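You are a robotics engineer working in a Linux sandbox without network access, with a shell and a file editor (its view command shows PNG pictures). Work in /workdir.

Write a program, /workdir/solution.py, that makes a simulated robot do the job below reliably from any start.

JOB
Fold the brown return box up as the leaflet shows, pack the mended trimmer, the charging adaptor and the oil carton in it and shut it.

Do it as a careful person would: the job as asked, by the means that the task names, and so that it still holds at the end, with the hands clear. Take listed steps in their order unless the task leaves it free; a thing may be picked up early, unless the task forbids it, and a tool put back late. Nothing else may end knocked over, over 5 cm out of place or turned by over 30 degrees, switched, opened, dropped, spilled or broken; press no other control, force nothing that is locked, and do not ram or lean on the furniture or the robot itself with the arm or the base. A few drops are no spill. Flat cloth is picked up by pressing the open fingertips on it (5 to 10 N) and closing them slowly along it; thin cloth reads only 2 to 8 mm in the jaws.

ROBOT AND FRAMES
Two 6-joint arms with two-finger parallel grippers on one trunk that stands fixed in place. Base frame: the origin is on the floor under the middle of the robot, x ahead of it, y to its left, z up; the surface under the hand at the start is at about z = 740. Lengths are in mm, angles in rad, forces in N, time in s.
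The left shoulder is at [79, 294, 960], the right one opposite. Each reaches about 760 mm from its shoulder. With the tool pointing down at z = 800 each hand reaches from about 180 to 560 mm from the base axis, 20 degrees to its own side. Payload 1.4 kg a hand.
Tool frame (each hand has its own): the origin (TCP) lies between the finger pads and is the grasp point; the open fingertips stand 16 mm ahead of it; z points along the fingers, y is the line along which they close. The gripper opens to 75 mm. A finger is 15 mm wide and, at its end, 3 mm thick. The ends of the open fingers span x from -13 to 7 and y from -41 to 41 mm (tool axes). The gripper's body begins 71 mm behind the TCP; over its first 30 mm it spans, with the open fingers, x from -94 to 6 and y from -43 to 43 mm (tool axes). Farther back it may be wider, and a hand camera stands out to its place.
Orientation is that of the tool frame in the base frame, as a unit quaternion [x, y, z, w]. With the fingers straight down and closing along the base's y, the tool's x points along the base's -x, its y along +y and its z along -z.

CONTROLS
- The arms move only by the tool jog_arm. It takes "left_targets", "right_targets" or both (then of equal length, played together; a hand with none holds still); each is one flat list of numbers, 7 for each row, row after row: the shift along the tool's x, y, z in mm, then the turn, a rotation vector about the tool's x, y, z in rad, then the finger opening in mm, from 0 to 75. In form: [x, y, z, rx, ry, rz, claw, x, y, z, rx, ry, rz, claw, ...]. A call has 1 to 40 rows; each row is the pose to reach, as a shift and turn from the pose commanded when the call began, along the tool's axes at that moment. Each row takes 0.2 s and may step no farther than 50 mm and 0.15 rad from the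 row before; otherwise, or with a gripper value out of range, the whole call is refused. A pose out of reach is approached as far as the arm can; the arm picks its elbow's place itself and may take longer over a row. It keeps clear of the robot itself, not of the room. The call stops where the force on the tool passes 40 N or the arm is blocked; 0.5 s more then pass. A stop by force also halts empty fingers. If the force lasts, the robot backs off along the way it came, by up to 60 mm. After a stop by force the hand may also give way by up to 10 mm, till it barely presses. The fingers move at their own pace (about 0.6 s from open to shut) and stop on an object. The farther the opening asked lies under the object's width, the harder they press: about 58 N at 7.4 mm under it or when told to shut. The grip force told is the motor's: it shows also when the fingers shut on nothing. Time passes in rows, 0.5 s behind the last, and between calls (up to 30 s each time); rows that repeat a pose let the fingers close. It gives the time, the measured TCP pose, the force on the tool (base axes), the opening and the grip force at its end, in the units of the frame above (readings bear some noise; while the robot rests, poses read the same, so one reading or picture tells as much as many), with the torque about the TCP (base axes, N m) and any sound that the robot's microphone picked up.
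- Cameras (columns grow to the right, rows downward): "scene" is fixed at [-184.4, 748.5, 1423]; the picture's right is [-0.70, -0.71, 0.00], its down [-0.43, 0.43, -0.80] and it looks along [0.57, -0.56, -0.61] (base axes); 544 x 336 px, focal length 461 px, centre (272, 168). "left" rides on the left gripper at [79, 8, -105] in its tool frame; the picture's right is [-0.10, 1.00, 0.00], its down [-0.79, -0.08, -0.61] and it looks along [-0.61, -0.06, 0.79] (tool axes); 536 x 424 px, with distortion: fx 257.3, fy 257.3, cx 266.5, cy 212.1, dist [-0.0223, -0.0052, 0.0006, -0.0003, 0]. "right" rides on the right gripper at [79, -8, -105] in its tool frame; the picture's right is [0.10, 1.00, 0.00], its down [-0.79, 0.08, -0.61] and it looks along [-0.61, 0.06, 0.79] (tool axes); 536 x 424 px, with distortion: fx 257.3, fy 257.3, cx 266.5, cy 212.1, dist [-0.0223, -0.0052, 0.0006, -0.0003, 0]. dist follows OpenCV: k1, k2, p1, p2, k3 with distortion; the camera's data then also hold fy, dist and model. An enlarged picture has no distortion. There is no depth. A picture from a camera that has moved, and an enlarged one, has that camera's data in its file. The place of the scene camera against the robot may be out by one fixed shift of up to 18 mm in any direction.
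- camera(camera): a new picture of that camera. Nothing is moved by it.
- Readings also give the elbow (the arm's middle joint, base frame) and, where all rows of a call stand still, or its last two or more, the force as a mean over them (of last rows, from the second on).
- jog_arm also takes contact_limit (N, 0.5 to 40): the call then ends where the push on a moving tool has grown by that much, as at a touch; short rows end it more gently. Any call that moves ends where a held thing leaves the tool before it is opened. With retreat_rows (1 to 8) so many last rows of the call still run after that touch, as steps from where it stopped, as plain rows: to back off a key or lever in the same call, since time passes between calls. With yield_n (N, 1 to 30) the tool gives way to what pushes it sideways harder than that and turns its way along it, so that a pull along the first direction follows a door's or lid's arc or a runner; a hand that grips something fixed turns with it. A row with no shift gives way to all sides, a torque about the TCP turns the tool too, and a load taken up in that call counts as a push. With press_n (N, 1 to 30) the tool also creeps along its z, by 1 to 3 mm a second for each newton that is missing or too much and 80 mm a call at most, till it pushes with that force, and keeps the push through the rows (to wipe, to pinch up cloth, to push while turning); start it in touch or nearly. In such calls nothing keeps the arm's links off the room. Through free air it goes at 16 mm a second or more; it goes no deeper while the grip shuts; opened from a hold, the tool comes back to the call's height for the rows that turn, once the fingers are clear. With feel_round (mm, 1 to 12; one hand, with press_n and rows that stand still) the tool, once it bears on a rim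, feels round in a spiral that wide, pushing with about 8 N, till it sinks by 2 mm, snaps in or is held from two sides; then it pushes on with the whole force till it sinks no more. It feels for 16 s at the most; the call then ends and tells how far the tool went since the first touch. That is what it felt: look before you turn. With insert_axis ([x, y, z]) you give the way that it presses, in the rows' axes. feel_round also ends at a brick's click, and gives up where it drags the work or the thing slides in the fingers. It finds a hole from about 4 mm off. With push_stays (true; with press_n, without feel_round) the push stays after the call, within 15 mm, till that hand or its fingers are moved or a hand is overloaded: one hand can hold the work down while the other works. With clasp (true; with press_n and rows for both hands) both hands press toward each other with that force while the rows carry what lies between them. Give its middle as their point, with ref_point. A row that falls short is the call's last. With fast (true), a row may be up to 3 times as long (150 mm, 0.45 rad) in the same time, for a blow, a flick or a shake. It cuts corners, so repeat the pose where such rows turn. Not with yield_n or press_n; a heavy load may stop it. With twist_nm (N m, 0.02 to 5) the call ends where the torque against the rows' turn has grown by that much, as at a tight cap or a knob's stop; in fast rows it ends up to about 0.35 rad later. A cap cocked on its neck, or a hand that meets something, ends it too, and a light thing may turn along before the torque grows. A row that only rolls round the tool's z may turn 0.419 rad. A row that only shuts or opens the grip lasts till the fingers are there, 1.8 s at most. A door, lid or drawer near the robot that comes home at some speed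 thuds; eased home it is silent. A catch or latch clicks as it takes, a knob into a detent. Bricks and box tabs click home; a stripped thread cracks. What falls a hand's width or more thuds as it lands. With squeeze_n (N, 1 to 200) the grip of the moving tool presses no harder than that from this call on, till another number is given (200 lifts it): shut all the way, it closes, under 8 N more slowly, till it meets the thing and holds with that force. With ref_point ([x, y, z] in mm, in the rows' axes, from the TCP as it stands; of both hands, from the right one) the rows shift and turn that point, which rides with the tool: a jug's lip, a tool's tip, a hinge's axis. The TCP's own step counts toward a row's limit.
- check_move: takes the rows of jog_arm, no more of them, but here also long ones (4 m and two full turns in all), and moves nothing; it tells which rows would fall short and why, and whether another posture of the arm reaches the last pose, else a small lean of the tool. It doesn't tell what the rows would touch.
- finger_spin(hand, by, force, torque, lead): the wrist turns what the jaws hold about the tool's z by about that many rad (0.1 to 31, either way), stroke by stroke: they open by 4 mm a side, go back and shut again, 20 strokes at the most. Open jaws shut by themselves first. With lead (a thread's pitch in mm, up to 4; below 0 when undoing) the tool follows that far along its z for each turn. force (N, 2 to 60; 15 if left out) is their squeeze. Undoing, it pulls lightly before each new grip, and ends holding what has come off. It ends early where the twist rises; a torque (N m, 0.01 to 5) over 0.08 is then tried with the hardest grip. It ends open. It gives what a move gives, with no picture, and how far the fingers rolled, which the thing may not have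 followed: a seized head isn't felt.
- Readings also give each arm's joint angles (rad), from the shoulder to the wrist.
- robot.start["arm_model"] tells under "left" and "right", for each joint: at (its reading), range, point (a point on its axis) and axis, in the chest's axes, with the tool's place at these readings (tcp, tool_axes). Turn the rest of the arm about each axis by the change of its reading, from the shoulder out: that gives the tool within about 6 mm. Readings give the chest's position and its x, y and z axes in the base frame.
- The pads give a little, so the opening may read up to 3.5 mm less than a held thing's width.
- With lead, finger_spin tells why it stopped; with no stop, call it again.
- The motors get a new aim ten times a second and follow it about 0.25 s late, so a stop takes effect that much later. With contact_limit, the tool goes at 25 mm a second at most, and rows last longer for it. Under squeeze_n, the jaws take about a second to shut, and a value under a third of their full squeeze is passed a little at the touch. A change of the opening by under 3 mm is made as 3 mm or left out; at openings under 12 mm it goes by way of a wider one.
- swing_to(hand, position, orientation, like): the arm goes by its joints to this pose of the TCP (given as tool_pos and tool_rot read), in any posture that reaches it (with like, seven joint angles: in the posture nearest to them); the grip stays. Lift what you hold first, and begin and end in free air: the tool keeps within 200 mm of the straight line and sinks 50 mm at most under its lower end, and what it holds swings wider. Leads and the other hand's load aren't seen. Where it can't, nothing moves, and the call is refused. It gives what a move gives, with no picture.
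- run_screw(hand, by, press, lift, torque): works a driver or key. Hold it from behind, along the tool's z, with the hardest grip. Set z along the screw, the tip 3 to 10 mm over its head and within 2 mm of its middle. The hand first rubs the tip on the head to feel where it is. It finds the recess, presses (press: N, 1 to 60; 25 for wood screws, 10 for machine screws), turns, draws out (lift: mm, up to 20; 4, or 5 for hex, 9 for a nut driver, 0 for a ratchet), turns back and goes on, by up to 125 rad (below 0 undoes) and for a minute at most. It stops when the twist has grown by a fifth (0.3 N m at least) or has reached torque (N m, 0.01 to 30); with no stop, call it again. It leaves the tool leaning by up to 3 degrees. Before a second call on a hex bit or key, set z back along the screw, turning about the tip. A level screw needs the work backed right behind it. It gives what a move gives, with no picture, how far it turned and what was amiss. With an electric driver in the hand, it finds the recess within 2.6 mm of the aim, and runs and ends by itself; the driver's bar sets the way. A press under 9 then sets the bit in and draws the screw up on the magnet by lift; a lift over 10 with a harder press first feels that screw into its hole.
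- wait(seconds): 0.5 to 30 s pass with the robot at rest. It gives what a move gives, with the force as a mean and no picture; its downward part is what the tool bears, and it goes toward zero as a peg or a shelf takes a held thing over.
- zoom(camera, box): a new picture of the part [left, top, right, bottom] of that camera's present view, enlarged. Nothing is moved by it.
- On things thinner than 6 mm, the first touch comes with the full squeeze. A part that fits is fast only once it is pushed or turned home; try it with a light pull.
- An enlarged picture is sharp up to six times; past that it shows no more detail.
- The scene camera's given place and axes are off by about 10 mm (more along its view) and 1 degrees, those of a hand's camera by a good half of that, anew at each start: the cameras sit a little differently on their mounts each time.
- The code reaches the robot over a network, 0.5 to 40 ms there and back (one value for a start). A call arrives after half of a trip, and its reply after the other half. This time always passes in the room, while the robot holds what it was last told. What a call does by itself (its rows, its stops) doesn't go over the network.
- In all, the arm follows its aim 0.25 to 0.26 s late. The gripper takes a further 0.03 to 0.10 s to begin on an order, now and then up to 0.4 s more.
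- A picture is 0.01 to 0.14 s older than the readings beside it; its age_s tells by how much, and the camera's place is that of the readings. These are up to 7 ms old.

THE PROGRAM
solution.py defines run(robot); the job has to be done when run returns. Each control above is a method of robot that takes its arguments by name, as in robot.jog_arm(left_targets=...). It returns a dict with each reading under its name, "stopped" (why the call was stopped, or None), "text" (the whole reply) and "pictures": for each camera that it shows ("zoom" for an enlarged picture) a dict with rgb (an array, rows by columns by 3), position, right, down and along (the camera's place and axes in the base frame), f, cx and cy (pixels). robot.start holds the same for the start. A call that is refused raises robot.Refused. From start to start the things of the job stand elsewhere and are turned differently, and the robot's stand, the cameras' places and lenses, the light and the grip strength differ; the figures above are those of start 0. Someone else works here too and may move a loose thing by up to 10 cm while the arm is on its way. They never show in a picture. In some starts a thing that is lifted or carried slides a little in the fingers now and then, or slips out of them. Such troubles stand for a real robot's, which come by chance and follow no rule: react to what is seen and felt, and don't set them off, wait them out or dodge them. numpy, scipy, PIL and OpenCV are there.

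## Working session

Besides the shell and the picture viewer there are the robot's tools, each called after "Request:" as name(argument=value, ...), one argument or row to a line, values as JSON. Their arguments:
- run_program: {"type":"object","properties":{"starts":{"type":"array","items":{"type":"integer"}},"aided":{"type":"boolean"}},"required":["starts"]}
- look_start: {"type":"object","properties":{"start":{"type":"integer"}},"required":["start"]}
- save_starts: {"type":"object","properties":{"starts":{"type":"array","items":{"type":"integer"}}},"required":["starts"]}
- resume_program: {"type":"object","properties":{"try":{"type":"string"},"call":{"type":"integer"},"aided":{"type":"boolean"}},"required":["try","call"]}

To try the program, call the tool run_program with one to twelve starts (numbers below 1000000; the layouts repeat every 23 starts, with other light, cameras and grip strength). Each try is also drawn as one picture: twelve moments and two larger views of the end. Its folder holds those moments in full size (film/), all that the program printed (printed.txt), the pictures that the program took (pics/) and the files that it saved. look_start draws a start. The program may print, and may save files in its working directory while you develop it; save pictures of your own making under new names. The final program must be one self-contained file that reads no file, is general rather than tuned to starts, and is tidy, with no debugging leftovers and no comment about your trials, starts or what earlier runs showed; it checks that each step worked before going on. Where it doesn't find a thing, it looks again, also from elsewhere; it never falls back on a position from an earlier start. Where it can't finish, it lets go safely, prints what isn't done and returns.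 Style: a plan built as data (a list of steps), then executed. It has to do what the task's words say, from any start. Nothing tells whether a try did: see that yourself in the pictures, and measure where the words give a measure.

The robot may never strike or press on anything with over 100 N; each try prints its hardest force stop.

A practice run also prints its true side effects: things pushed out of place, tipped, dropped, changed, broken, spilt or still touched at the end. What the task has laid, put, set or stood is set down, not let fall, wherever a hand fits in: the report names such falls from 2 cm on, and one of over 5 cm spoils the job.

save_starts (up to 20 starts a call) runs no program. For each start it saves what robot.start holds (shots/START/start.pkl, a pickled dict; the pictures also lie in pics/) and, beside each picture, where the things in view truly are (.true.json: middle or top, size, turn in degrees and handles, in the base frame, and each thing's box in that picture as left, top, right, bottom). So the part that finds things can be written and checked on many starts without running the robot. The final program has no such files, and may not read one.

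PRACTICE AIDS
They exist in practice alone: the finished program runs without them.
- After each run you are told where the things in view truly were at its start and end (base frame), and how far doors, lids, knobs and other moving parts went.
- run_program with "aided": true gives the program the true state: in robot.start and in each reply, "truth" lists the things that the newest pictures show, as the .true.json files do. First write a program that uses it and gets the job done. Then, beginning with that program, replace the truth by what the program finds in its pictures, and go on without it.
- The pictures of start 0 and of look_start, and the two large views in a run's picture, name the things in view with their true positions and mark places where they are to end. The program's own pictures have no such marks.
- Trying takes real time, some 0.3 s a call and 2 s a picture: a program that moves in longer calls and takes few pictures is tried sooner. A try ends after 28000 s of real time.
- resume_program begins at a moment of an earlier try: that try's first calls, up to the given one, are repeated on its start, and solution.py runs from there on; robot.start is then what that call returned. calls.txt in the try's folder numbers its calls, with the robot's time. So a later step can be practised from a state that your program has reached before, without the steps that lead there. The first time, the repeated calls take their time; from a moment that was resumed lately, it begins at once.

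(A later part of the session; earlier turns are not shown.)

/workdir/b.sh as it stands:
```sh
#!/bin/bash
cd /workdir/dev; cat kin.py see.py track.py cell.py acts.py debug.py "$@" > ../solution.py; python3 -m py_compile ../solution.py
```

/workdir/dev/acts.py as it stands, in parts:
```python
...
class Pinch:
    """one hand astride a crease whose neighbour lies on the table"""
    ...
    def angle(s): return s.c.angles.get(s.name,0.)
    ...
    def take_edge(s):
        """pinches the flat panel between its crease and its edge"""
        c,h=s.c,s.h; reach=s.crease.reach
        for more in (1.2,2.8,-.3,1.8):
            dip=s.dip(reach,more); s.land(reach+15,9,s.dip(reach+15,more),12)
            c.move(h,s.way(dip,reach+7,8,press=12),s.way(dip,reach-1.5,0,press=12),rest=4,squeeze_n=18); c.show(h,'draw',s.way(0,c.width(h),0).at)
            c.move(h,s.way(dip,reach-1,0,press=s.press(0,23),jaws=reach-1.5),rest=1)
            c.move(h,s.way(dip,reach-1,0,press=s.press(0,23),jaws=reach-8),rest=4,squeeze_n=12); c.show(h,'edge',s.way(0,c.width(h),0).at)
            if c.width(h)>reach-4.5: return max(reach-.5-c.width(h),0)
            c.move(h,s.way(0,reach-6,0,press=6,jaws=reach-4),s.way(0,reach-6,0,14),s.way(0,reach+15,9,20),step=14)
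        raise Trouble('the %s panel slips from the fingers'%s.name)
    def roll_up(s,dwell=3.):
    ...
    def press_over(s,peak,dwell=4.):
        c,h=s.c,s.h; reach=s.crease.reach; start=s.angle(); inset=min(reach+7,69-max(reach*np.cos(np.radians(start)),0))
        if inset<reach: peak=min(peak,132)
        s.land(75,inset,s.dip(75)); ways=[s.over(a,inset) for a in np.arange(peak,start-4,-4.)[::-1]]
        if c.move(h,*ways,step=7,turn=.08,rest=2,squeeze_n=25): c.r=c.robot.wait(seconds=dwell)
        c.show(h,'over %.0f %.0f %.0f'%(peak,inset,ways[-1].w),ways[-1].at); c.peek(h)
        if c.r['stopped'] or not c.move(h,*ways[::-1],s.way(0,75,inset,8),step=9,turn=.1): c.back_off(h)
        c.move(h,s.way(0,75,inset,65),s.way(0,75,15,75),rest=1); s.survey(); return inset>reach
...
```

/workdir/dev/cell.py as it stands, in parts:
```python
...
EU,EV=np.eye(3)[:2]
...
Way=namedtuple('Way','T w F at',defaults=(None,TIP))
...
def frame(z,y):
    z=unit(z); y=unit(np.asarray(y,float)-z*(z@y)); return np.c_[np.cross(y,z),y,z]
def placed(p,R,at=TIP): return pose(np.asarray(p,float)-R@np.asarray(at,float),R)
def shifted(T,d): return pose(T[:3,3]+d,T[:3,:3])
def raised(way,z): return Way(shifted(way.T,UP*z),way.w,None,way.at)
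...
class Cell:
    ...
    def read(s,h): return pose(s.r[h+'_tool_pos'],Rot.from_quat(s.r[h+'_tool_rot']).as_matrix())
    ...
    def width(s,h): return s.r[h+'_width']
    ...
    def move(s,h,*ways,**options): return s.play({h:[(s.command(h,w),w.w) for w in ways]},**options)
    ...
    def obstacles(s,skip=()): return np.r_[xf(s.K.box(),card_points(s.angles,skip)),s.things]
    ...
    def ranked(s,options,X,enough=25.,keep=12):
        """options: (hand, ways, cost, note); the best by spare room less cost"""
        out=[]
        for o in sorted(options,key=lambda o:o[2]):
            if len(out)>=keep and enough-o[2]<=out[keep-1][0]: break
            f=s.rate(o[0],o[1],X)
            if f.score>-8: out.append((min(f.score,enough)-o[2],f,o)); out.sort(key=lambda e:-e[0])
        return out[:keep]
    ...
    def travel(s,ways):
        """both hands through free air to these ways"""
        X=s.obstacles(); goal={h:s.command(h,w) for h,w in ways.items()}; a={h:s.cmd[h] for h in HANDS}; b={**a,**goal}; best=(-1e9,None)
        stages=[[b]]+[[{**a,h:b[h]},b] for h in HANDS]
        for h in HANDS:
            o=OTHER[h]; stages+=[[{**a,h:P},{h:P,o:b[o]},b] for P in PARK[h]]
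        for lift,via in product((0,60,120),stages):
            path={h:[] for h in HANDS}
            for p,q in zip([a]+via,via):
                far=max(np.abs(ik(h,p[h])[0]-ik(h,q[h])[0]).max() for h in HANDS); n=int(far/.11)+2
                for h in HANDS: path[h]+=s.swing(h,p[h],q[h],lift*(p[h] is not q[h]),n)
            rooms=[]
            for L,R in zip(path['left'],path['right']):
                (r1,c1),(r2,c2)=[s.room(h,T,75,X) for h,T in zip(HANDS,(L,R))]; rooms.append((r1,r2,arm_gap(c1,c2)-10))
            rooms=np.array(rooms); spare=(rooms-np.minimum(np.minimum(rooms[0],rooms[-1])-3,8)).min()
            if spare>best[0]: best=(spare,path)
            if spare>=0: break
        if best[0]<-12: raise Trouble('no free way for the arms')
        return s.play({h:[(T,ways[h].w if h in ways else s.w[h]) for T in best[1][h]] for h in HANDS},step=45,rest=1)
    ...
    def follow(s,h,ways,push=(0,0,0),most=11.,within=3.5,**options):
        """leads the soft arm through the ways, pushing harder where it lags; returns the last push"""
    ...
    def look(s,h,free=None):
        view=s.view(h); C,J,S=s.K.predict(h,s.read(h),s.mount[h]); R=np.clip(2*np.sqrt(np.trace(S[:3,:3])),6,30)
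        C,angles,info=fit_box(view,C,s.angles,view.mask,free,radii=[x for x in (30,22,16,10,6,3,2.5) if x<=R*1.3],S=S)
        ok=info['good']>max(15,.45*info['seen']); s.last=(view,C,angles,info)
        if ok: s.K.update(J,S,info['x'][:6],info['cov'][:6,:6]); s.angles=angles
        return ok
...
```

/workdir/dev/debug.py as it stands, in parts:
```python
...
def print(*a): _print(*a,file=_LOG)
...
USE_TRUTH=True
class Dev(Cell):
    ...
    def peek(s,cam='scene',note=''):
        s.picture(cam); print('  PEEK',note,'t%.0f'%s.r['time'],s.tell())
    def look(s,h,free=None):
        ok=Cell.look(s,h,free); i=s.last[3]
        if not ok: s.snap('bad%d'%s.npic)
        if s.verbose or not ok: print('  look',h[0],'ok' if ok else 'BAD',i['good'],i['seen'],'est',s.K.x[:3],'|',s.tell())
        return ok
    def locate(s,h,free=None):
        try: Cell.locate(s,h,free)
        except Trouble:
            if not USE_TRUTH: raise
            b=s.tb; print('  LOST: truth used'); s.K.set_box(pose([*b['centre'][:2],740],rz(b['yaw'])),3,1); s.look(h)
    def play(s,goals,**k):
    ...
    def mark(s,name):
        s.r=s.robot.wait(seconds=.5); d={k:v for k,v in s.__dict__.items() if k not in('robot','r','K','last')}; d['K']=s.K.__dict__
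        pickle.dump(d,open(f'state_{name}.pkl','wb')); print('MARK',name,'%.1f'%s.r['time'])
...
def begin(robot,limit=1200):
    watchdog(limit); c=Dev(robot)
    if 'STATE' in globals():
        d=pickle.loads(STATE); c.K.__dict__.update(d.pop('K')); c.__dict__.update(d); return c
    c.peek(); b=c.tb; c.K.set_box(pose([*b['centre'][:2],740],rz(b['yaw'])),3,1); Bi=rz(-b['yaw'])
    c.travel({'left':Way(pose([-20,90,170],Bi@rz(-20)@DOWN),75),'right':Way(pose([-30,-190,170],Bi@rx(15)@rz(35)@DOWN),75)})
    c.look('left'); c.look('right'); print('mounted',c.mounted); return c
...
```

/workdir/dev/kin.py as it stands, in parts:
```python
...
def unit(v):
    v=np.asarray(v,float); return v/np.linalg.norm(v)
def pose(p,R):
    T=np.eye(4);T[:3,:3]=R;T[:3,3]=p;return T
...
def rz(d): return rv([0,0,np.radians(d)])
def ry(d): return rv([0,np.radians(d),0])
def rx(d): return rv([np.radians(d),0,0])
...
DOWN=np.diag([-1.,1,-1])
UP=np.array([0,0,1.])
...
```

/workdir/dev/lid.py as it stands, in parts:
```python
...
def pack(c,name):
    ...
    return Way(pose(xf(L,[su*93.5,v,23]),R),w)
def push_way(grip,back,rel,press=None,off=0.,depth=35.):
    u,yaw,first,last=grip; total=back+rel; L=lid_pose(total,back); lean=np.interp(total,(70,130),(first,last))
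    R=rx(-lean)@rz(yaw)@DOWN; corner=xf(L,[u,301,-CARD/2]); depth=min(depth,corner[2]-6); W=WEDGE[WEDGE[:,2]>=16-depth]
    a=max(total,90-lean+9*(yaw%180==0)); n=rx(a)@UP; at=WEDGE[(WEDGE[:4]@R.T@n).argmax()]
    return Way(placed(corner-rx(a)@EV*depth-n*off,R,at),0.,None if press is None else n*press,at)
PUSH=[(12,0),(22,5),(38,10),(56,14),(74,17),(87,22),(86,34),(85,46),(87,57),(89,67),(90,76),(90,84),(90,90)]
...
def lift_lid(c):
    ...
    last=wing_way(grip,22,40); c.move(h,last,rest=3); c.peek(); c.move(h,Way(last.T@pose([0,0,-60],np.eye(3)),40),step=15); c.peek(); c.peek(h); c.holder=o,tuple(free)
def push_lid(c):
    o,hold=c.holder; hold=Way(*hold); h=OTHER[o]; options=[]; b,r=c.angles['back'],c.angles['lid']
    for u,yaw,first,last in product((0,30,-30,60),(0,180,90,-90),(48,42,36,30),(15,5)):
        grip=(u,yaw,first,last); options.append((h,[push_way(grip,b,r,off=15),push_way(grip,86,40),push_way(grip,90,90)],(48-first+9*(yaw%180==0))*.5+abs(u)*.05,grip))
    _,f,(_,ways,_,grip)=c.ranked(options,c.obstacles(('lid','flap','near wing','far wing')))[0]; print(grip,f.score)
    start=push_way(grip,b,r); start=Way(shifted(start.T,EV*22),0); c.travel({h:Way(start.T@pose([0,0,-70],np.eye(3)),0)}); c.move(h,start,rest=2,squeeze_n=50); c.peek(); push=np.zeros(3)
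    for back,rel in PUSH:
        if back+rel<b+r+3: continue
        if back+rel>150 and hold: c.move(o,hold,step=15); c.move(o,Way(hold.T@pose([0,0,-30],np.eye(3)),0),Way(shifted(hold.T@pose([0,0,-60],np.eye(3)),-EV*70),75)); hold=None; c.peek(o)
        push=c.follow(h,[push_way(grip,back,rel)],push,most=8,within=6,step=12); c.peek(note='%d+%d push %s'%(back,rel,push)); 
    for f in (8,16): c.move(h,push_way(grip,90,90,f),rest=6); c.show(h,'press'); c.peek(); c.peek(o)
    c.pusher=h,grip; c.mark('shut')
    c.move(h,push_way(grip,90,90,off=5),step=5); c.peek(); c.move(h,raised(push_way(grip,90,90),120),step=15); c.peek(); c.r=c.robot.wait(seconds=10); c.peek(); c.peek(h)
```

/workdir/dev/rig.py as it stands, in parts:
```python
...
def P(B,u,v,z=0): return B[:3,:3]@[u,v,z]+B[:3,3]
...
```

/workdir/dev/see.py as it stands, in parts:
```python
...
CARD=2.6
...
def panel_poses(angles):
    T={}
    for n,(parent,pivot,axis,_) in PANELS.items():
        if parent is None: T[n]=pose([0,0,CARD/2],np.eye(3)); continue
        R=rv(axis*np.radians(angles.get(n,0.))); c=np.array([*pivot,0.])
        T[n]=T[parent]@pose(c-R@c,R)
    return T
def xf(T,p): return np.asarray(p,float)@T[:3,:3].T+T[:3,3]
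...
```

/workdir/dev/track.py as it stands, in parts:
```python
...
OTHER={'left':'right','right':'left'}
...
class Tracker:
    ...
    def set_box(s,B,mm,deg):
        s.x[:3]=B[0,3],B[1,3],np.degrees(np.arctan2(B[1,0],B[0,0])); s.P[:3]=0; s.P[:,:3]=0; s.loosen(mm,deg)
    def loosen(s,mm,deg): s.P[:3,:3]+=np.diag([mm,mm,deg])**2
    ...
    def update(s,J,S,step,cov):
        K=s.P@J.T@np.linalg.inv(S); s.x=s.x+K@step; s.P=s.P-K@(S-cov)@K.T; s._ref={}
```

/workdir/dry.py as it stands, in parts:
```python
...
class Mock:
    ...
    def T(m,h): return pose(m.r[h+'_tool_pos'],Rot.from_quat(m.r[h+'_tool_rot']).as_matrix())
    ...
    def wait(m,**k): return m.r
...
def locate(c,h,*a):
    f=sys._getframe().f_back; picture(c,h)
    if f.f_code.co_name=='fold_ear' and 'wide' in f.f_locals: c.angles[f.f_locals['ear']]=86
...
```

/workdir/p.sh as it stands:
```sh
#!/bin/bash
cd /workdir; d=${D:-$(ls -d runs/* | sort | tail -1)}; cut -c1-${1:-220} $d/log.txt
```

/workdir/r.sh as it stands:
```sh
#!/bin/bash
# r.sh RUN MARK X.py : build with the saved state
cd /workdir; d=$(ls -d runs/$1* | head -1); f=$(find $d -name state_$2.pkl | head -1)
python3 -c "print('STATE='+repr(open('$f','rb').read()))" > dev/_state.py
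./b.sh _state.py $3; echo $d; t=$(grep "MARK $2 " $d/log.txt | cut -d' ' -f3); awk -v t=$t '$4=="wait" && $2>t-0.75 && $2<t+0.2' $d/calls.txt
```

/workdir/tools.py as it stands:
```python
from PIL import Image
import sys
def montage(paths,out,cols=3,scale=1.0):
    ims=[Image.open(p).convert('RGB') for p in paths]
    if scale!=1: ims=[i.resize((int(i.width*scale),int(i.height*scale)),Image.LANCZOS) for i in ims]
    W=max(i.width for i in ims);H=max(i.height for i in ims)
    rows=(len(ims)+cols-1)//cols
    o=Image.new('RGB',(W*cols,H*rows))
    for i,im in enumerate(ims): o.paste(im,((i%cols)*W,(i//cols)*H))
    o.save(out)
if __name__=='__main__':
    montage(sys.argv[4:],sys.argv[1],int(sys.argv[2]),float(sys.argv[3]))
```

```bash
cd /workdir; sed -i 's/for more in (1.2,2.8,-.3,1.8):/for more in (.4,-.5,1.5,2.8):/' dev/acts.py; python3 - <<'E'
s=open('dev/lid.py').read()
s=s[:s.index('def push_lid')]+'''def push_lid(c,until=156):
    o,hold=c.holder; hold=Way(*hold); h=OTHER[o]; options=[]; b,r=c.angles['back'],c.angles['lid']
    for u,yaw,first,last in product((0,30,-30,60),(0,180,90,-90),(48,42,36,30),(15,5)):
        grip=(u,yaw,first,last); options.append((h,[push_way(grip,b,r,off=15),push_way(grip,86,40),push_way(grip,90,90)],(48-first+9*(yaw%180==0))*.5+abs(u)*.05,grip))
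    _,f,(_,ways,_,grip)=c.ranked(options,c.obstacles(('lid','flap','near wing','far wing')))[0]; print(grip,f.score)
    start=push_way(grip,b,r); start=Way(shifted(start.T,EV*22),0); c.travel({h:Way(start.T@pose([0,0,-70],np.eye(3)),0)}); c.move(h,start,rest=2,squeeze_n=50); push=np.zeros(3)
    for back,rel in PUSH:
        if back+rel<b+r+3 or back+rel>until: continue
        push=c.follow(h,[push_way(grip,back,rel)],push,most=8,within=6,step=12)
        if back+rel>110: c.peek(note='%d+%d push %s'%(back,rel,push)); c.peek(o)
    c.pusher=h,grip
'''
open('dev/lid.py','w').write(s)
open('dev/e30.py','w').write('''def roll(c,name):
    p=Pinch(c,name)
    for _ in range(6):
        if p.angle()>=50: break
        p.roll_up()
def run(robot):
    c=begin(robot); c.tracing=False
    for n in ('oil carton','mended trimmer','charging adaptor'): pack(c,n)
    for n in ('near wing','far wing','flap'): roll(c,n)
    c.mark('rolled'); lift_lid(c)
    if 'DRY' in globals(): c.angles.update(back=16,lid=2)
    c.mark('lifted'); push_lid(c); c.mark('ajar')
''')
d=open('dev/debug.py').read()
d=d.replace('''        try: Cell.locate(s,h,free)
        except Trouble:
            if not USE_TRUTH: raise
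            b=s.tb; print('  LOST: truth used'); s.K.set_box(pose([*b['centre'][:2],740],rz(b['yaw'])),3,1); s.look(h)''','''        s.K.loosen(3,.7)
        if not s.look(h,free):
            b=s.tb; s.K.set_box(pose([*b['centre'][:2],740],rz(b['yaw'])),3,1); s.look(h)''')
open('dev/debug.py','w').write(d)
c=open('dev/cell.py').read().replace("max(15,.45*info['seen'])","max(15,.33*info['seen'])"); open('dev/cell.py','w').write(c)
E
cat dev/lid.py dev/e30.py > dev/_x.py; ./r.sh 047 wall _x.py; timeout 300 python3 dry.py 13 402 128 -2 | tail
```

```text
runs/047_start13
571 770.3 s wait
  SET flap 0.0 
  SET flap 33 
  SET flap 66 
MARK rolled 0.0
  plan left [1, -1, 235, 0, 48] | (-30, 1, 0, 27) spare 25 0.4s
MARK lifted 0.0
(-30, 0, 42, 15) 24.63105390965746
!!! travel return s.play({h:[(T,ways[h].w if h in ways else s.w[h]) for T in best | gap,body,margin [99. 85. -5.]
MARK ajar 0.0
dry ok 103
```

Request:
resume_program(
  try="047_start13",
  call=571,
  aided=true,
)

```text
start 13: the program ran to its end; ended at 1230 s after 293 calls; force stops 0; side effects: return box roll is still touched; return box lid is still touched; picture: runs/059_start13/film.png
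truly, at the start (base frame, mm): brown return box middle [415.0, 76.0, 741.0], turned -4.0 degrees; mended trimmer middle [373.0, -177.0, 752.0], turned -173.0 degrees; brown return box inside top [415.0, 77.0, 743.0], turned -4.0 degrees; charging adaptor middle [474.0, -297.0, 752.0], turned 2.0 degrees; oil carton middle [589.0, -210.0, 752.0], turned 174.0 degrees; brown return box left side middle [288.0, 85.0, 741.0], turned to 0.0 degrees (shut 90.0, open 0.0); brown return box left back ear middle [296.0, 196.0, 741.0], turned to 0.0 degrees (shut 90.0, open 0.0); brown return box left front ear middle [280.0, -28.0, 741.0], turned to -0.0 degrees (shut 90.0, open 0.0); brown return box back wall middle [423.0, 188.0, 741.0], turned to -0.0 degrees (shut 90.0, open 0.0); brown return box front wall middle [407.0, -36.0, 741.0], turned to -0.0 degrees (shut 90.0, open 0.0); brown return box wall top middle [405.0, -65.0, 741.0], turned to -0.0 degrees (shut 90.0, open 0.0); brown return box inner wall middle [403.0, -93.0, 741.0], turned to -0.0 degrees (shut 90.0, open 0.0); brown return box right side middle [542.0, 67.0, 741.0], turned to 0.0 degrees (shut 90.0, open 0.0); brown return box left lid wing middle [314.0, 306.0, 741.0], turned to 0.0 degrees (shut 90.0, open 0.0); brown return box lid middle [430.0, 294.0, 741.0], turned to 0.0 degrees (shut 90.0, open 0.0); brown return box right back ear middle [549.0, 178.0, 741.0], turned to 0.0 degrees (shut 90.0, open 0.0)
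truly, at the end (base frame, mm): brown return box middle [404.0, 149.0, 741.0], turned 3.0 degrees; mended trimmer middle [404.0, 144.0, 755.0], turned -86.0 degrees; brown return box inside top [404.0, 151.0, 743.0], turned 3.0 degrees; charging adaptor middle [348.0, 150.0, 755.0], turned 94.0 degrees; oil carton middle [460.0, 152.0, 755.0], turned -88.0 degrees; brown return box wall top middle [408.0, 66.0, 793.0], turned to 76.3 degrees (shut 90.0, open 0.0); brown return box inner wall middle [408.0, 70.0, 769.0], turned to 102.7 degrees (shut 90.0, open 0.0); brown return box front wall middle [409.0, 63.0, 767.0], turned to 90.0 degrees (shut 90.0, open 0.0); brown return box lid flap middle [406.0, 106.0, 909.0], turned to 60.6 degrees (shut 90.0, open 0.0); brown return box left front ear middle [336.0, 62.0, 768.0], turned to 90.0 degrees (shut 90.0, open 0.0); brown return box lid middle [403.0, 181.0, 853.0], turned to 41.2 degrees (shut 90.0, open 0.0); brown return box left lid wing middle [298.0, 160.0, 844.0], turned to 64.6 degrees (shut 90.0, open 0.0); brown return box left side middle [302.0, 144.0, 767.0], turned to 88.6 degrees (shut 90.0, open 0.0); brown return box right lid wing middle [506.0, 170.0, 843.0], turned to 72.0 degrees (shut 90.0, open 0.0); brown return box back wall middle [400.0, 235.0, 767.0], turned to 90.7 degrees (shut 90.0, open 0.0); brown return box left back ear middle [326.0, 226.0, 768.0], turned to 94.7 degrees (shut 90.0, open 0.0)
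truly, parts that move: brown return box left side turns from 90 (shut) to 0 (open) degrees: 0 at the start, 0 to 88.8 on the way, 88.6 at the end; brown return box left back ear turns from 90 (shut) to 0 (open) degrees: 0 at the start, 0 to 94.7 on the way, 94.7 at the end; brown return box left front ear turns from 90 (shut) to 0 (open) degrees: -0 at the start, -0 to 90.8 on the way, 90 at the end; brown return box back wall turns from 90 (shut) to 0 (open) degrees: -0 at the start, -0.1 to 90.7 on the way, 90.7 at the end; brown return box front wall turns from 90 (shut) to 0 (open) degrees: -0 at the start, -0 to 90.5 on the way, 90 at the end; brown return box wall top turns from 90 (shut) to 0 (open) degrees: -0 at the start, -0 to 78.2 on the way, 76.3 at the end; brown return box inner wall turns from 90 (shut) to 0 (open) degrees: -0 at the start, -0 to 102.7 on the way, 102.7 at the end; brown return box right side turns from 90 (shut) to 0 (open) degrees: 0 at the start, 0 to 88.8 on the way, 88.7 at the end
```

```bash
cd /workdir; ./p.sh 150 | grep -v '^\[' | grep -v BAD | tail -n +19 | grep -v 'PEEK  t[0-9]* $'; cd runs/059_start13/pics; python3 ../../../tools.py ../../../tmp/m.png 3 0.95 $(ls *scene.png | sort -n | tail -3 ) $(ls *right.png | sort -n | tail -3)
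```

```text
    carried r tip [-61.   2.  94.] F [-1. -3. -1.] w 37.4 g 16
    down r tip [-59.   3.  15.] F [-4. -6.  3.] w 37.4 g 16
  PUT charging adaptor [-61.   -2.1  15. ] 
  plan left [225, 1, 0, 44.0] | None spare 13 1.1s
  SET near wing 0.4 
    draw l tip [-103.  228.    1.] F [ 2. -1.  5.] w 41.8 g 4
    edge l tip [-104.  229.   -1.] F [ 1.  1. 19.] w 41.2 g 14
  PEEK roll 44 w 31.7 grip 0.0 t885 box 401,129,2 y-2 t0 nw=12
  SET near wing 11.8 box 401,129,1 y-2 t0 
    shut l tip [-108.  228.    1.] F [ 1. -0. 12.] w 37.7 g 12
  PEEK roll 44 w 37.6 grip 11.2 t905 box 400,130,2 y-2 t0 nw=49
  SET near wing 23.2 box 400,130,1 y-2 t0 nw=23
    shut l tip [-106.  228.    2.] F [ 1. -1. 13.] w 36.6 g 11
  PEEK roll 44 w 36.4 grip 10.6 t926 box 399,131,2 y-1 t0 nw=62
  SET near wing 31.7 box 398,131,1 y-1 t0 nw=32
    shut l tip [-106.  227.    1.] F [-0. -0. 14.] w 36.1 g 13
  PEEK roll 44 w 35.8 grip 10.5 t946 box 397,132,2 y-1 t0 nw=65
  SET near wing 34.7 box 397,132,1 y-1 t0 nw=35
    shut l tip [-105.  228.    1.] F [ 1. -1. 12.] w 35.8 g 12
  PEEK roll 44 w 32.2 grip 7.2 t967 box 396,133,2 y0 t0 nw=73
  SET near wing 38.8 box 397,133,1 y-1 t0 nw=39
    shut l tip [-104.  230.    0.] F [3. 0. 8.] w 21.8 g 4
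    clamp l tip [-104.  228.    1.] F [-1.  0.  3.] w 2.9 g 10
  PEEK roll 44 w 2.8 grip 54.3 t990 box 416,138,3 y-1 t1 nw=122
  SET near wing 68.0 box 411,142,1 y3 t0 nw=68
  plan left [225, 1, 0, 44.0] | None spare 17 0.5s
  SET far wing 1.2 
    draw l tip [ 99. 226.   1.] F [ 1. -0. 12.] w 42.4 g 6
    edge l tip [ 99. 226.  -2.] F [ 4. -0. 21.] w 41.8 g 12
  PEEK roll 44 w 37.8 grip 7.8 t1024 box 411,142,2 y3 t0 fw=48
  SET far wing 22.4 box 411,142,1 y3 t0 fw=22
    shut l tip [ 98. 226.  -1.] F [-1. -0. 14.] w 38.2 g 10
  PEEK roll 44 w 32.9 grip 6.4 t1045 box 411,142,2 y3 t0 fw=72
  SET far wing 38.1 box 410,142,1 y4 t0 fw=38
    shut l tip [ 97. 224.  -2.] F [ 2. -2. 16.] w 9.1 g 6
    clamp l tip [ 96. 225.   1.] F [ 3. -1.  8.] w 2.4 g 24
  PEEK roll 44 w 3.1 grip 53.8 t1070 box 405,144,2 y3 t0 fw=126
  SET far wing 71.5 box 405,144,1 y3 t0 fw=72
  plan left [-30, 1, 0, 44.0] | None spare 17 0.7s
  SET flap 0.4 
    draw l tip [-31. 303.   1.] F [ 1. -0. 10.] w 41.6 g 6
    edge l tip [-31. 304.  -0.] F [ 1.  0. 19.] w 41.0 g 13
  PEEK roll 44 w 31.9 grip 0.0 t1099 box 405,145,1 y3 t0 flap=14
  SET flap 12.7 
    shut l tip [-32. 305.   1.] F [ 0. -0. 13.] w 40.4 g 12
  PEEK roll 44 w 37.6 grip 11.8 t1120 box 404,148,1 y3 t0 flap=60
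  SET flap 29.5 flap=30
    shut l tip [-31. 302.   0.] F [ 1. -0. 14.] w 37.8 g 7
  PEEK roll 44 w 29.4 grip 7.4 t1141 box 404,150,1 y3 t0 flap=84
  SET flap 44.2 box 404,149,1 y3 t0 flap=44
    shut l tip [-32. 304.  -1.] F [-1. -2. 14.] w 2.6 g 17
    clamp l tip [-31. 301.   1.] F [1. 1. 5.] w 2.6 g 16
  PEEK roll 44 w 2.8 grip 54.3 t1165 box 405,151,2 y3 t0 flap=123 lid=2
  SET flap 67.4 box 404,148,1 y3 t0 flap=67 lid=-0
MARK rolled 1169.9
  plan left [1, -1, 235, 0, 48] | (-30, 1, 0, 27) spare 25 0.2s
    hold r tip [-32. -83.  50.] F [ 0. -4. 15.] w 0.0 g 36
    grip l tip [ 98. 234.   6.] F [-1. -0.  1.] w 2.5 g 20
  PEEK  t1195 box 404,149,2 y3 t0 fw=97 lid=5 fbe=86 back=50
  PEEK  t1198 box 404,149,1 y3 t0 lid=1 fbe=84 back=22
  PEEK  t1200 fw=72 lid=-0 back=18
MARK lifted 1202.2
(-30, 0, 42, 15) 25.655117883542296
  PEEK 86+34 push [ 0.3 -2.   0.3] t1221 flap=61 lid=26 back=90
  PEEK 85+46 push [ 0.4 -1.9 -0.3] t1223 lid=38 nbe=90
  PEEK 87+57 push [ 0.3 -4.1 -6.9] t1226 lid=41 nw=66
  PEEK 89+67 push [ 0.2 -3.7 -7.1] t1229 top=76 inner=102 nbe=94
MARK ajar 1230.4
```

View /workdir/tmp/m.png

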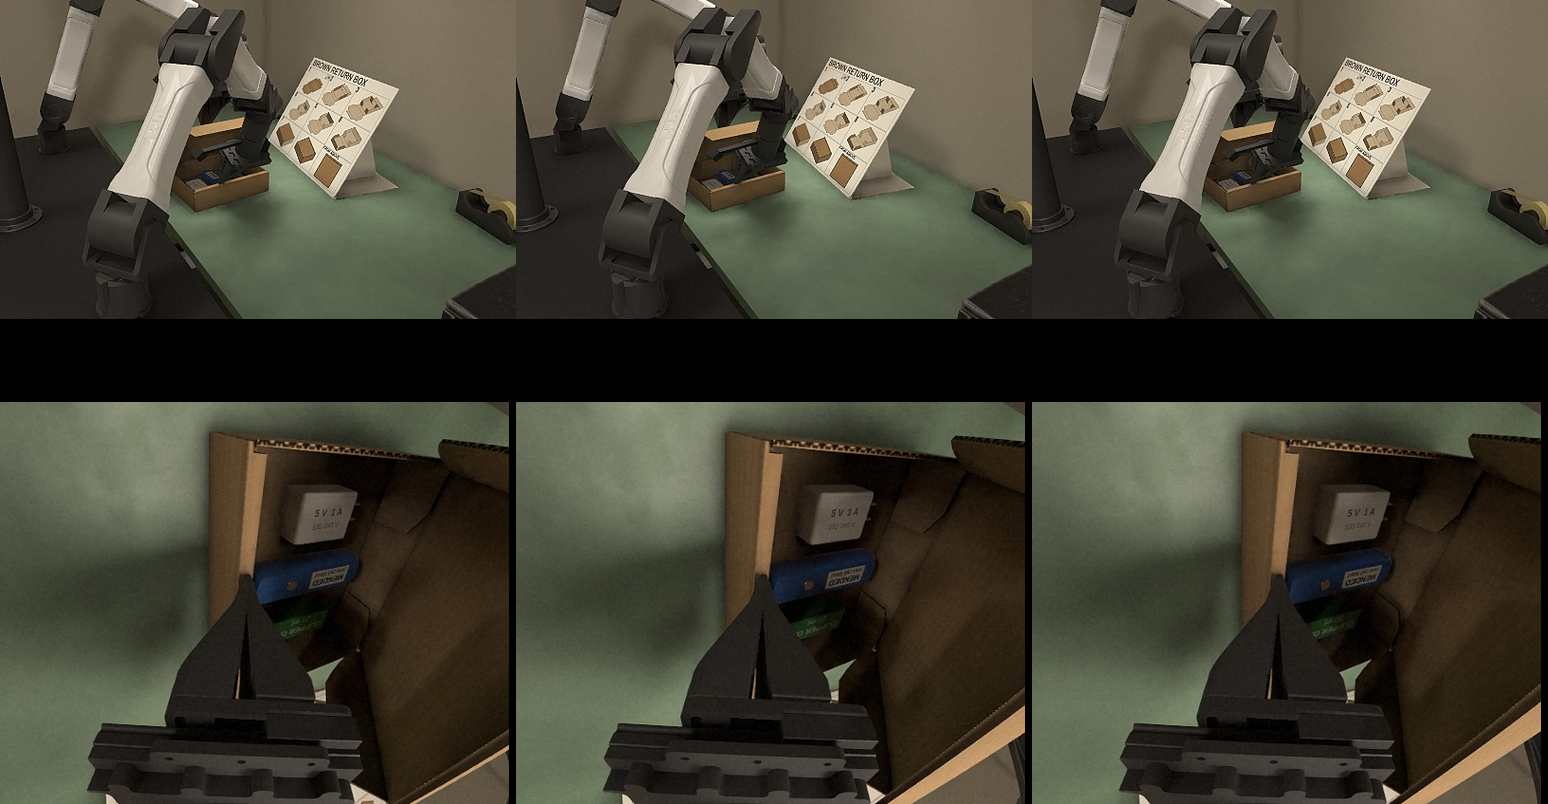

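```bash
cd /workdir; python3 - <<'E'
s=open('dev/lid.py').read()
s=s.replace("product((0,30,-30,60),(0,180,90,-90),(48,42,36,30),(15,5))","product((0,30,-30,60),(0,180),(48,42,36,30),(34,))").replace("push_way(grip,90,90)],(48","push_way(grip,90,60),fork_way(grip,12,100),fork_way(grip,0,20)],(48").replace("depth=35.):","depth=45.):")
s+='''def fork_way(grip,ajar,flap,w=None,press=None,behind=52.,down=29.):
    """the rear fingertip on the lid, the front one where the flap's face is at this angle"""
    u,yaw=grip[:2]; P=panel_poses({'back':90,'lid':90-ajar,'flap':flap}); A,B=xf(P['lid'],[u,301-behind,-CARD/2]),xf(P['flap'],[u,301+down,-CARD/2])
    side=1 if yaw==0 else -1; y=unit(A-B); w=min(np.linalg.norm(A-B),75) if w is None else w; at=(1.5,side*w/2,16)
    return Way(placed(A,frame(np.cross(y,EU),side*y),at),w,None if press is None else P['lid'][:3,2]*press,at)
def tuck(c):
    o,hold=c.holder; hold=Way(*hold); h,grip=c.pusher; S=c.angles['flap']
    c.move(o,hold,step=15); c.move(o,Way(shifted(hold.T,UP*8),0),Way(shifted(hold.T,UP*10-EV*60),0),Way(shifted(hold.T,UP*10-EV*190),75)); c.peek(o)
    push=c.follow(h,[fork_way(grip,33,-8,0),fork_way(grip,31,-8,38),fork_way(grip,30,-8,75),fork_way(grip,30,S-25)],most=6,within=4,step=12); c.peek(note='open'); c.peek(o)
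    for g,f in ((28,S),(25,88),(22,104),(17,104),(12,101)):
        push=c.follow(h,[fork_way(grip,g,f)],push,most=8,within=3,step=8,squeeze_n=40); c.peek(note='%d %d %s w%.0f'%(g,f,push,c.width(h))); c.peek(o)
    push=c.follow(h,[fork_way(grip,11,60),fork_way(grip,9,-8,75),fork_way(grip,4,-8,75)],push,most=10,within=4,step=12); c.peek(note='in'); c.peek(o)
    c.move(h,fork_way(grip,0,-8,75,14),rest=5); c.peek(note='pressed'); c.mark('shut')
    c.move(h,fork_way(grip,0,-8,75),step=6); c.move(h,raised(fork_way(grip,0,-8,75),20),step=6); c.peek(); c.peek(o); c.move(h,raised(fork_way(grip,0,-8,75),150)); c.r=c.robot.wait(seconds=20); c.peek(); c.peek(o)
'''
open('dev/lid.py','w').write(s)
open('dev/e31.py','w').write('''def run(robot):
    c=begin(robot); c.tracing=False
    for n in ('near wing','far wing'): Pinch(c,n).press_over(147)
    c.mark('creased'); lift_lid(c)
    if 'DRY' in globals(): c.angles.update(back=16,lid=2)
    c.mark('lifted'); push_lid(c,146); c.mark('ajar')
    if c.angles['lid']>47 or 'DRY' in globals(): tuck(c)
''')
E
cat dev/lid.py dev/e31.py > dev/_x.py; ./r.sh 059 rolled _x.py; timeout 300 python3 dry.py 13 404 148 3 | tail
```

```text
runs/059_start13
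816 1169.9 s wait
  SET far wing 71.3 
MARK creased 0.0
  plan left [1, -1, 235, 0, 48] | (-30, 1, 0, 27) spare 25 0.2s
MARK lifted 0.0
(0, 0, 48, 34) -1.8145317901090765
!!! travel return s.play({h:[(T,ways[h].w if h in ways else s.w[h]) for T in best | gap,body,margin [ 99.  92. -13.]
!!! push_lid start=push_way(grip,b,r); start=Way(shifted(start.T,EV*22),0); c.trave | gap,body,margin [99. 99. -1.]
MARK ajar 0.0
MARK shut 0.0
dry ok 53
```

```bash
cd /workdir; python3 - <<'E'
s=open('dev/lid.py').read()
s=s.replace("u,yaw,first,last=grip; total","u,yaw,first,last,tilt=grip; total").replace("R=rx(-lean)@rz(yaw)@DOWN; corner","R=rx(-lean)@rz(yaw)@DOWN@ry(-tilt); corner")
s=s.replace("for u,yaw,first,last in product((0,30,-30,60),(0,180),(48,42,36,30),(34,)):","for u,yaw,first,last,tilt in product((0,30,-30,60),(0,180),(48,42,36),(34,),(0,12,-12,24,-24)):").replace("grip=(u,yaw,first,last); options.append((h,[push_way(grip,b,r,off=15),push_way(grip,86,40),","grip=(u,yaw,first,last,tilt); options.append((h,[push_way(grip,b,r,off=25),push_way(grip,56,14),push_way(grip,86,20),").replace("+abs(u)*.05,grip","+abs(u)*.05+abs(tilt)*.3,grip")
s=s.replace("u,yaw=grip[:2]; P=","u,yaw,_,_,tilt=grip; P=").replace("at=(1.5,side*w/2,16)","at=(1.5 if tilt==0 else 7 if tilt>0 else -4,side*w/2,16)").replace("frame(np.cross(y,EU),side*y),at)","frame(np.cross(y,EU),side*y)@ry(-tilt),at)")
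s=s.replace("c.travel({h:Way(start.T@pose([0,0,-70],np.eye(3)),0)})","c.travel({h:Way(start.T@pose([0,0,-35],np.eye(3)),0)})")
open('dev/lid.py','w').write(s)
c=open('dev/cell.py').read().replace("spare=(rooms-np.minimum(np.minimum(rooms[0],rooms[-1])-3,8)).min()","spare=(rooms-np.minimum(np.minimum(rooms[0],rooms[-1])-3,8)).min()")
E
cat dev/lid.py dev/e31.py > dev/_x.py; ./r.sh 059 rolled _x.py; timeout 300 python3 dry.py 13 404 148 3 | tail -7
```

```text
runs/059_start13
816 1169.9 s wait
  plan left [1, -1, 235, 0, 48] | (-30, 1, 0, 27) spare 25 0.2s
MARK lifted 0.0
(0, 0, 48, 34, 0) -1.8145317901090765
!!! travel return s.play({h:[(T,ways[h].w if h in ways else s.w[h]) for T in best | gap,body,margin [99. 92. -1.]
MARK ajar 0.0
MARK shut 0.0
dry ok 53
```

Request:
resume_program(
  try="059_start13",
  call=816,
  aided=true,
)

```text
start 13: the program ran to its end; ended at 1291 s after 71 calls; force stops 0; side effects: return box roll is still touched; picture: runs/060_start13/film.png
truly, at the start (base frame, mm): brown return box middle [415.0, 76.0, 741.0], turned -4.0 degrees; mended trimmer middle [373.0, -177.0, 752.0], turned -173.0 degrees; brown return box inside top [415.0, 77.0, 743.0], turned -4.0 degrees; charging adaptor middle [474.0, -297.0, 752.0], turned 2.0 degrees; oil carton middle [589.0, -210.0, 752.0], turned 174.0 degrees; brown return box left side middle [288.0, 85.0, 741.0], turned to 0.0 degrees (shut 90.0, open 0.0); brown return box left back ear middle [296.0, 196.0, 741.0], turned to 0.0 degrees (shut 90.0, open 0.0); brown return box left front ear middle [280.0, -28.0, 741.0], turned to -0.0 degrees (shut 90.0, open 0.0); brown return box back wall middle [423.0, 188.0, 741.0], turned to -0.0 degrees (shut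 90.0, open 0.0); brown return box front wall middle [407.0, -36.0, 741.0], turned to -0.0 degrees (shut 90.0, open 0.0); brown return box wall top middle [405.0, -65.0, 741.0], turned to -0.0 degrees (shut 90.0, open 0.0); brown return box inner wall middle [403.0, -93.0, 741.0], turned to -0.0 degrees (shut 90.0, open 0.0); brown return box right side middle [542.0, 67.0, 741.0], turned to 0.0 degrees (shut 90.0, open 0.0); brown return box left lid wing middle [314.0, 306.0, 741.0], turned to 0.0 degrees (shut 90.0, open 0.0); brown return box lid middle [430.0, 294.0, 741.0], turned to 0.0 degrees (shut 90.0, open 0.0); brown return box right back ear middle [549.0, 178.0, 741.0], turned to 0.0 degrees (shut 90.0, open 0.0)
truly, at the end (base frame, mm): brown return box middle [401.0, 149.0, 741.0], turned 3.0 degrees; mended trimmer middle [402.0, 142.0, 755.0], turned -85.0 degrees; brown return box inside top [401.0, 150.0, 743.0], turned 3.0 degrees; charging adaptor middle [342.0, 148.0, 755.0], turned 94.0 degrees; oil carton middle [458.0, 151.0, 755.0], turned -87.0 degrees; brown return box wall top middle [406.0, 66.0, 793.0], turned to 77.2 degrees (shut 90.0, open 0.0); brown return box inner wall middle [405.0, 69.0, 769.0], turned to 101.8 degrees (shut 90.0, open 0.0); brown return box front wall middle [406.0, 62.0, 767.0], turned to 90.5 degrees (shut 90.0, open 0.0); brown return box left front ear middle [333.0, 62.0, 768.0], turned to 90.8 degrees (shut 90.0, open 0.0); brown return box left side middle [299.0, 143.0, 767.0], turned to 88.7 degrees (shut 90.0, open 0.0); brown return box right side middle [503.0, 154.0, 767.0], turned to 88.7 degrees (shut 90.0, open 0.0); brown return box right back ear middle [470.0, 239.0, 768.0], turned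 to 84.1 degrees (shut 90.0, open 0.0); brown return box left back ear middle [323.0, 230.0, 768.0], turned to 84.8 degrees (shut 90.0, open 0.0); brown return box back wall middle [395.0, 260.0, 745.0], turned to 7.3 degrees (shut 90.0, open 0.0); brown return box lid middle [389.0, 367.0, 754.0], turned to -3.3 degrees (shut 90.0, open 0.0); brown return box right lid wing middle [488.0, 374.0, 773.0], turned to 82.7 degrees (shut 90.0, open 0.0)
truly, parts that move: brown return box left side turns from 90 (shut) to 0 (open) degrees: 0 at the start, 0 to 88.8 on the way, 88.7 at the end; brown return box left back ear turns from 90 (shut) to 0 (open) degrees: 0 at the start, 0 to 84.8 on the way, 84.8 at the end; brown return box left front ear turns from 90 (shut) to 0 (open) degrees: -0 at the start, -0 to 90.8 on the way, 90.8 at the end; brown return box back wall turns from 90 (shut) to 0 (open) degrees: -0 at the start, -0.1 to 47.4 on the way, 7.3 at the end; brown return box front wall turns from 90 (shut) to 0 (open) degrees: -0 at the start, -0 to 90.5 on the way, 90.5 at the end; brown return box wall top turns from 90 (shut) to 0 (open) degrees: -0 at the start, -0 to 78.2 on the way, 77.2 at the end; brown return box inner wall turns from 90 (shut) to 0 (open) degrees: -0 at the start, -0 to 101.8 on the way, 101.8 at the end; brown return box right side turns from 90 (shut) to 0 (open) degrees: 0 at the start, 0 to 88.8 on the way, 88.7 at the end
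```

```bash
cd /workdir; ./p.sh 150 | grep -v '^\[' | grep -v BAD | grep -v 'PEEK  t[0-9]* $'; cd runs/060_start13/pics; python3 ../../../tools.py ../../../tmp/m.png 2 0.95 $(ls *left.png | sort -n | tail -1 ) $(ls *right.png | sort -n | tail -3 | head -1)
```

```text
  plan left [225, 1, 0, 44.0] | None spare -7 1.4s
  SET near wing 68.1 box 402,147,1 y3 t0 flap=69
    over 147 50 30 l tip [-59. 229.   3.] F [ 0. -0.  8.] w 28.4 g 1
  PEEK  t1192 box 402,148,2 y3 t0 nw=131 flap=68
  SET near wing 76.8 box 402,148,1 y3 t0 nw=77
  plan left [225, 1, 0, 44.0] | None spare 17 0.8s
  SET far wing 71.3 
    over 147 50 30 l tip [ 46. 225.   0.] F [ 2. -1.  8.] w 28.8 g 0
  PEEK  t1226 box 402,148,2 y3 t0 fw=141
  SET far wing 82.8 box 400,148,1 y4 t0 fw=83
MARK creased 1233.7
  plan left [1, -1, 235, 0, 48] | (-30, 1, 0, 27) spare 23 0.2s
    hold r tip [-32. -83.  49.] F [-4. -3. 14.] w 0.0 g 37
    grip l tip [ 96. 233.   9.] F [-0.  0.  1.] w 2.6 g 17
  PEEK  t1262 box 401,148,2 y3 t0 fw=96 lid=6 fbe=86 back=47
  PEEK  t1265 box 401,148,1 y3 t0 lid=-1 fbe=84 back=21
  PEEK  t1267 fw=83 back=16
MARK lifted 1269.3
(0, 0, 48, 34, 0) -1.9747178506949927
  PEEK 86+34 push [ 0.2 -0.3  0.7] t1287 box 401,149,1 y3 t0 back=7 lid=-3
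  PEEK 85+46 push [ 0.2 -0.8 -0. ] t1288 
  PEEK 87+57 push [ 0.2 -1.3 -0.7] t1290 
MARK ajar 1290.8
```

```bash
cd /workdir; tail -22 runs/060_start13/calls.txt | cut -c1-150; ls runs/060_start13/film; python3 tools.py tmp/m.png 2 1.2 $(ls runs/060_start13/film/*.png | tail -4)
```

```text
866 1266.6 s camera
867 1268.2 s jog_arm
868 1268.2 s camera
869 1268.2 s camera
870 1269.3 s wait
871 1275.4 s jog_arm
872 1276.5 s jog_arm
873 1278.2 s jog_arm
874 1280.3 s jog_arm
875 1282.3 s jog_arm
876 1284.2 s jog_arm
877 1285.9 s jog_arm
878 1287.1 s jog_arm
879 1287.1 s camera
880 1287.1 s camera
881 1288.3 s jog_arm
882 1288.3 s camera
883 1288.3 s camera
884 1289.7 s jog_arm
885 1289.7 s camera
886 1289.8 s camera
887 1290.8 s wait
00_769s.png
01_853s.png
02_901s.png
03_1001s.png
04_1055s.png
05_1174s.png
06_1241s.png
07_1265s.png
08_1267s.png
09_1287s.png
10_1288s.png
11_1291s.png
```

View /workdir/tmp/m.png

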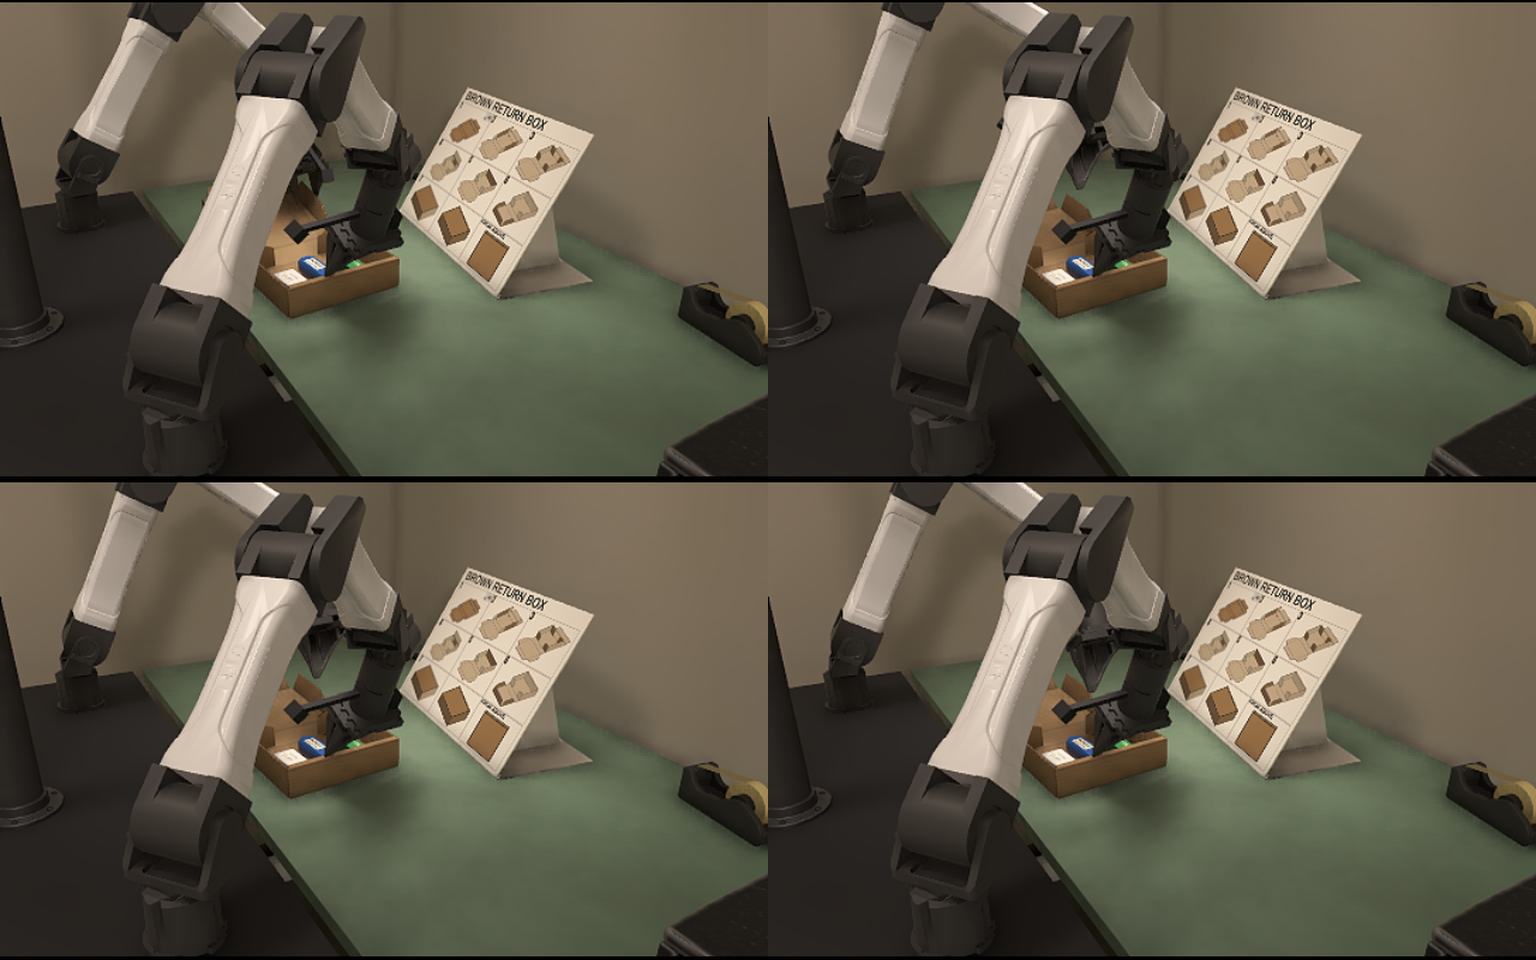

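```bash
cd /workdir; python3 - <<'E'
s=open('dev/lid.py').read()
s=s.replace("start=Way(shifted(start.T,EV*22),0); c.travel({h:Way(start.T@pose([0,0,-35],np.eye(3)),0)}); c.move(h,start,rest=2,squeeze_n=50); push=np.zeros(3)","start=Way(shifted(start.T,EV*50),0); c.travel({h:raised(start,110)}); c.peek(); c.move(h,start,Way(shifted(start.T,-EV*35),0),step=20,rest=1,squeeze_n=50); c.peek(); push=np.zeros(3)")
s=s.replace("push_way(grip,b,r,off=25),","raised(push_way(grip,b,r,off=25),110),push_way(grip,b,r,off=25),")
open('dev/lid.py','w').write(s)
open('dev/e31.py','w').write('''def run(robot):
    c=begin(robot); c.tracing=False
    push_lid(c,146); c.mark('ajar')
    if c.angles['lid']>47 or 'DRY' in globals(): tuck(c)
''')
E
cat dev/lid.py dev/e31.py > dev/_x.py; ./r.sh 060 lifted _x.py; timeout 300 python3 dry.py 13 401 148 3 | tail -7
```

```text
runs/060_start13
870 1269.3 s wait
(0, 0, 48, 34, 12) -0.14483156502924466
MARK ajar 0.0
MARK shut 0.0
dry ok 28
```

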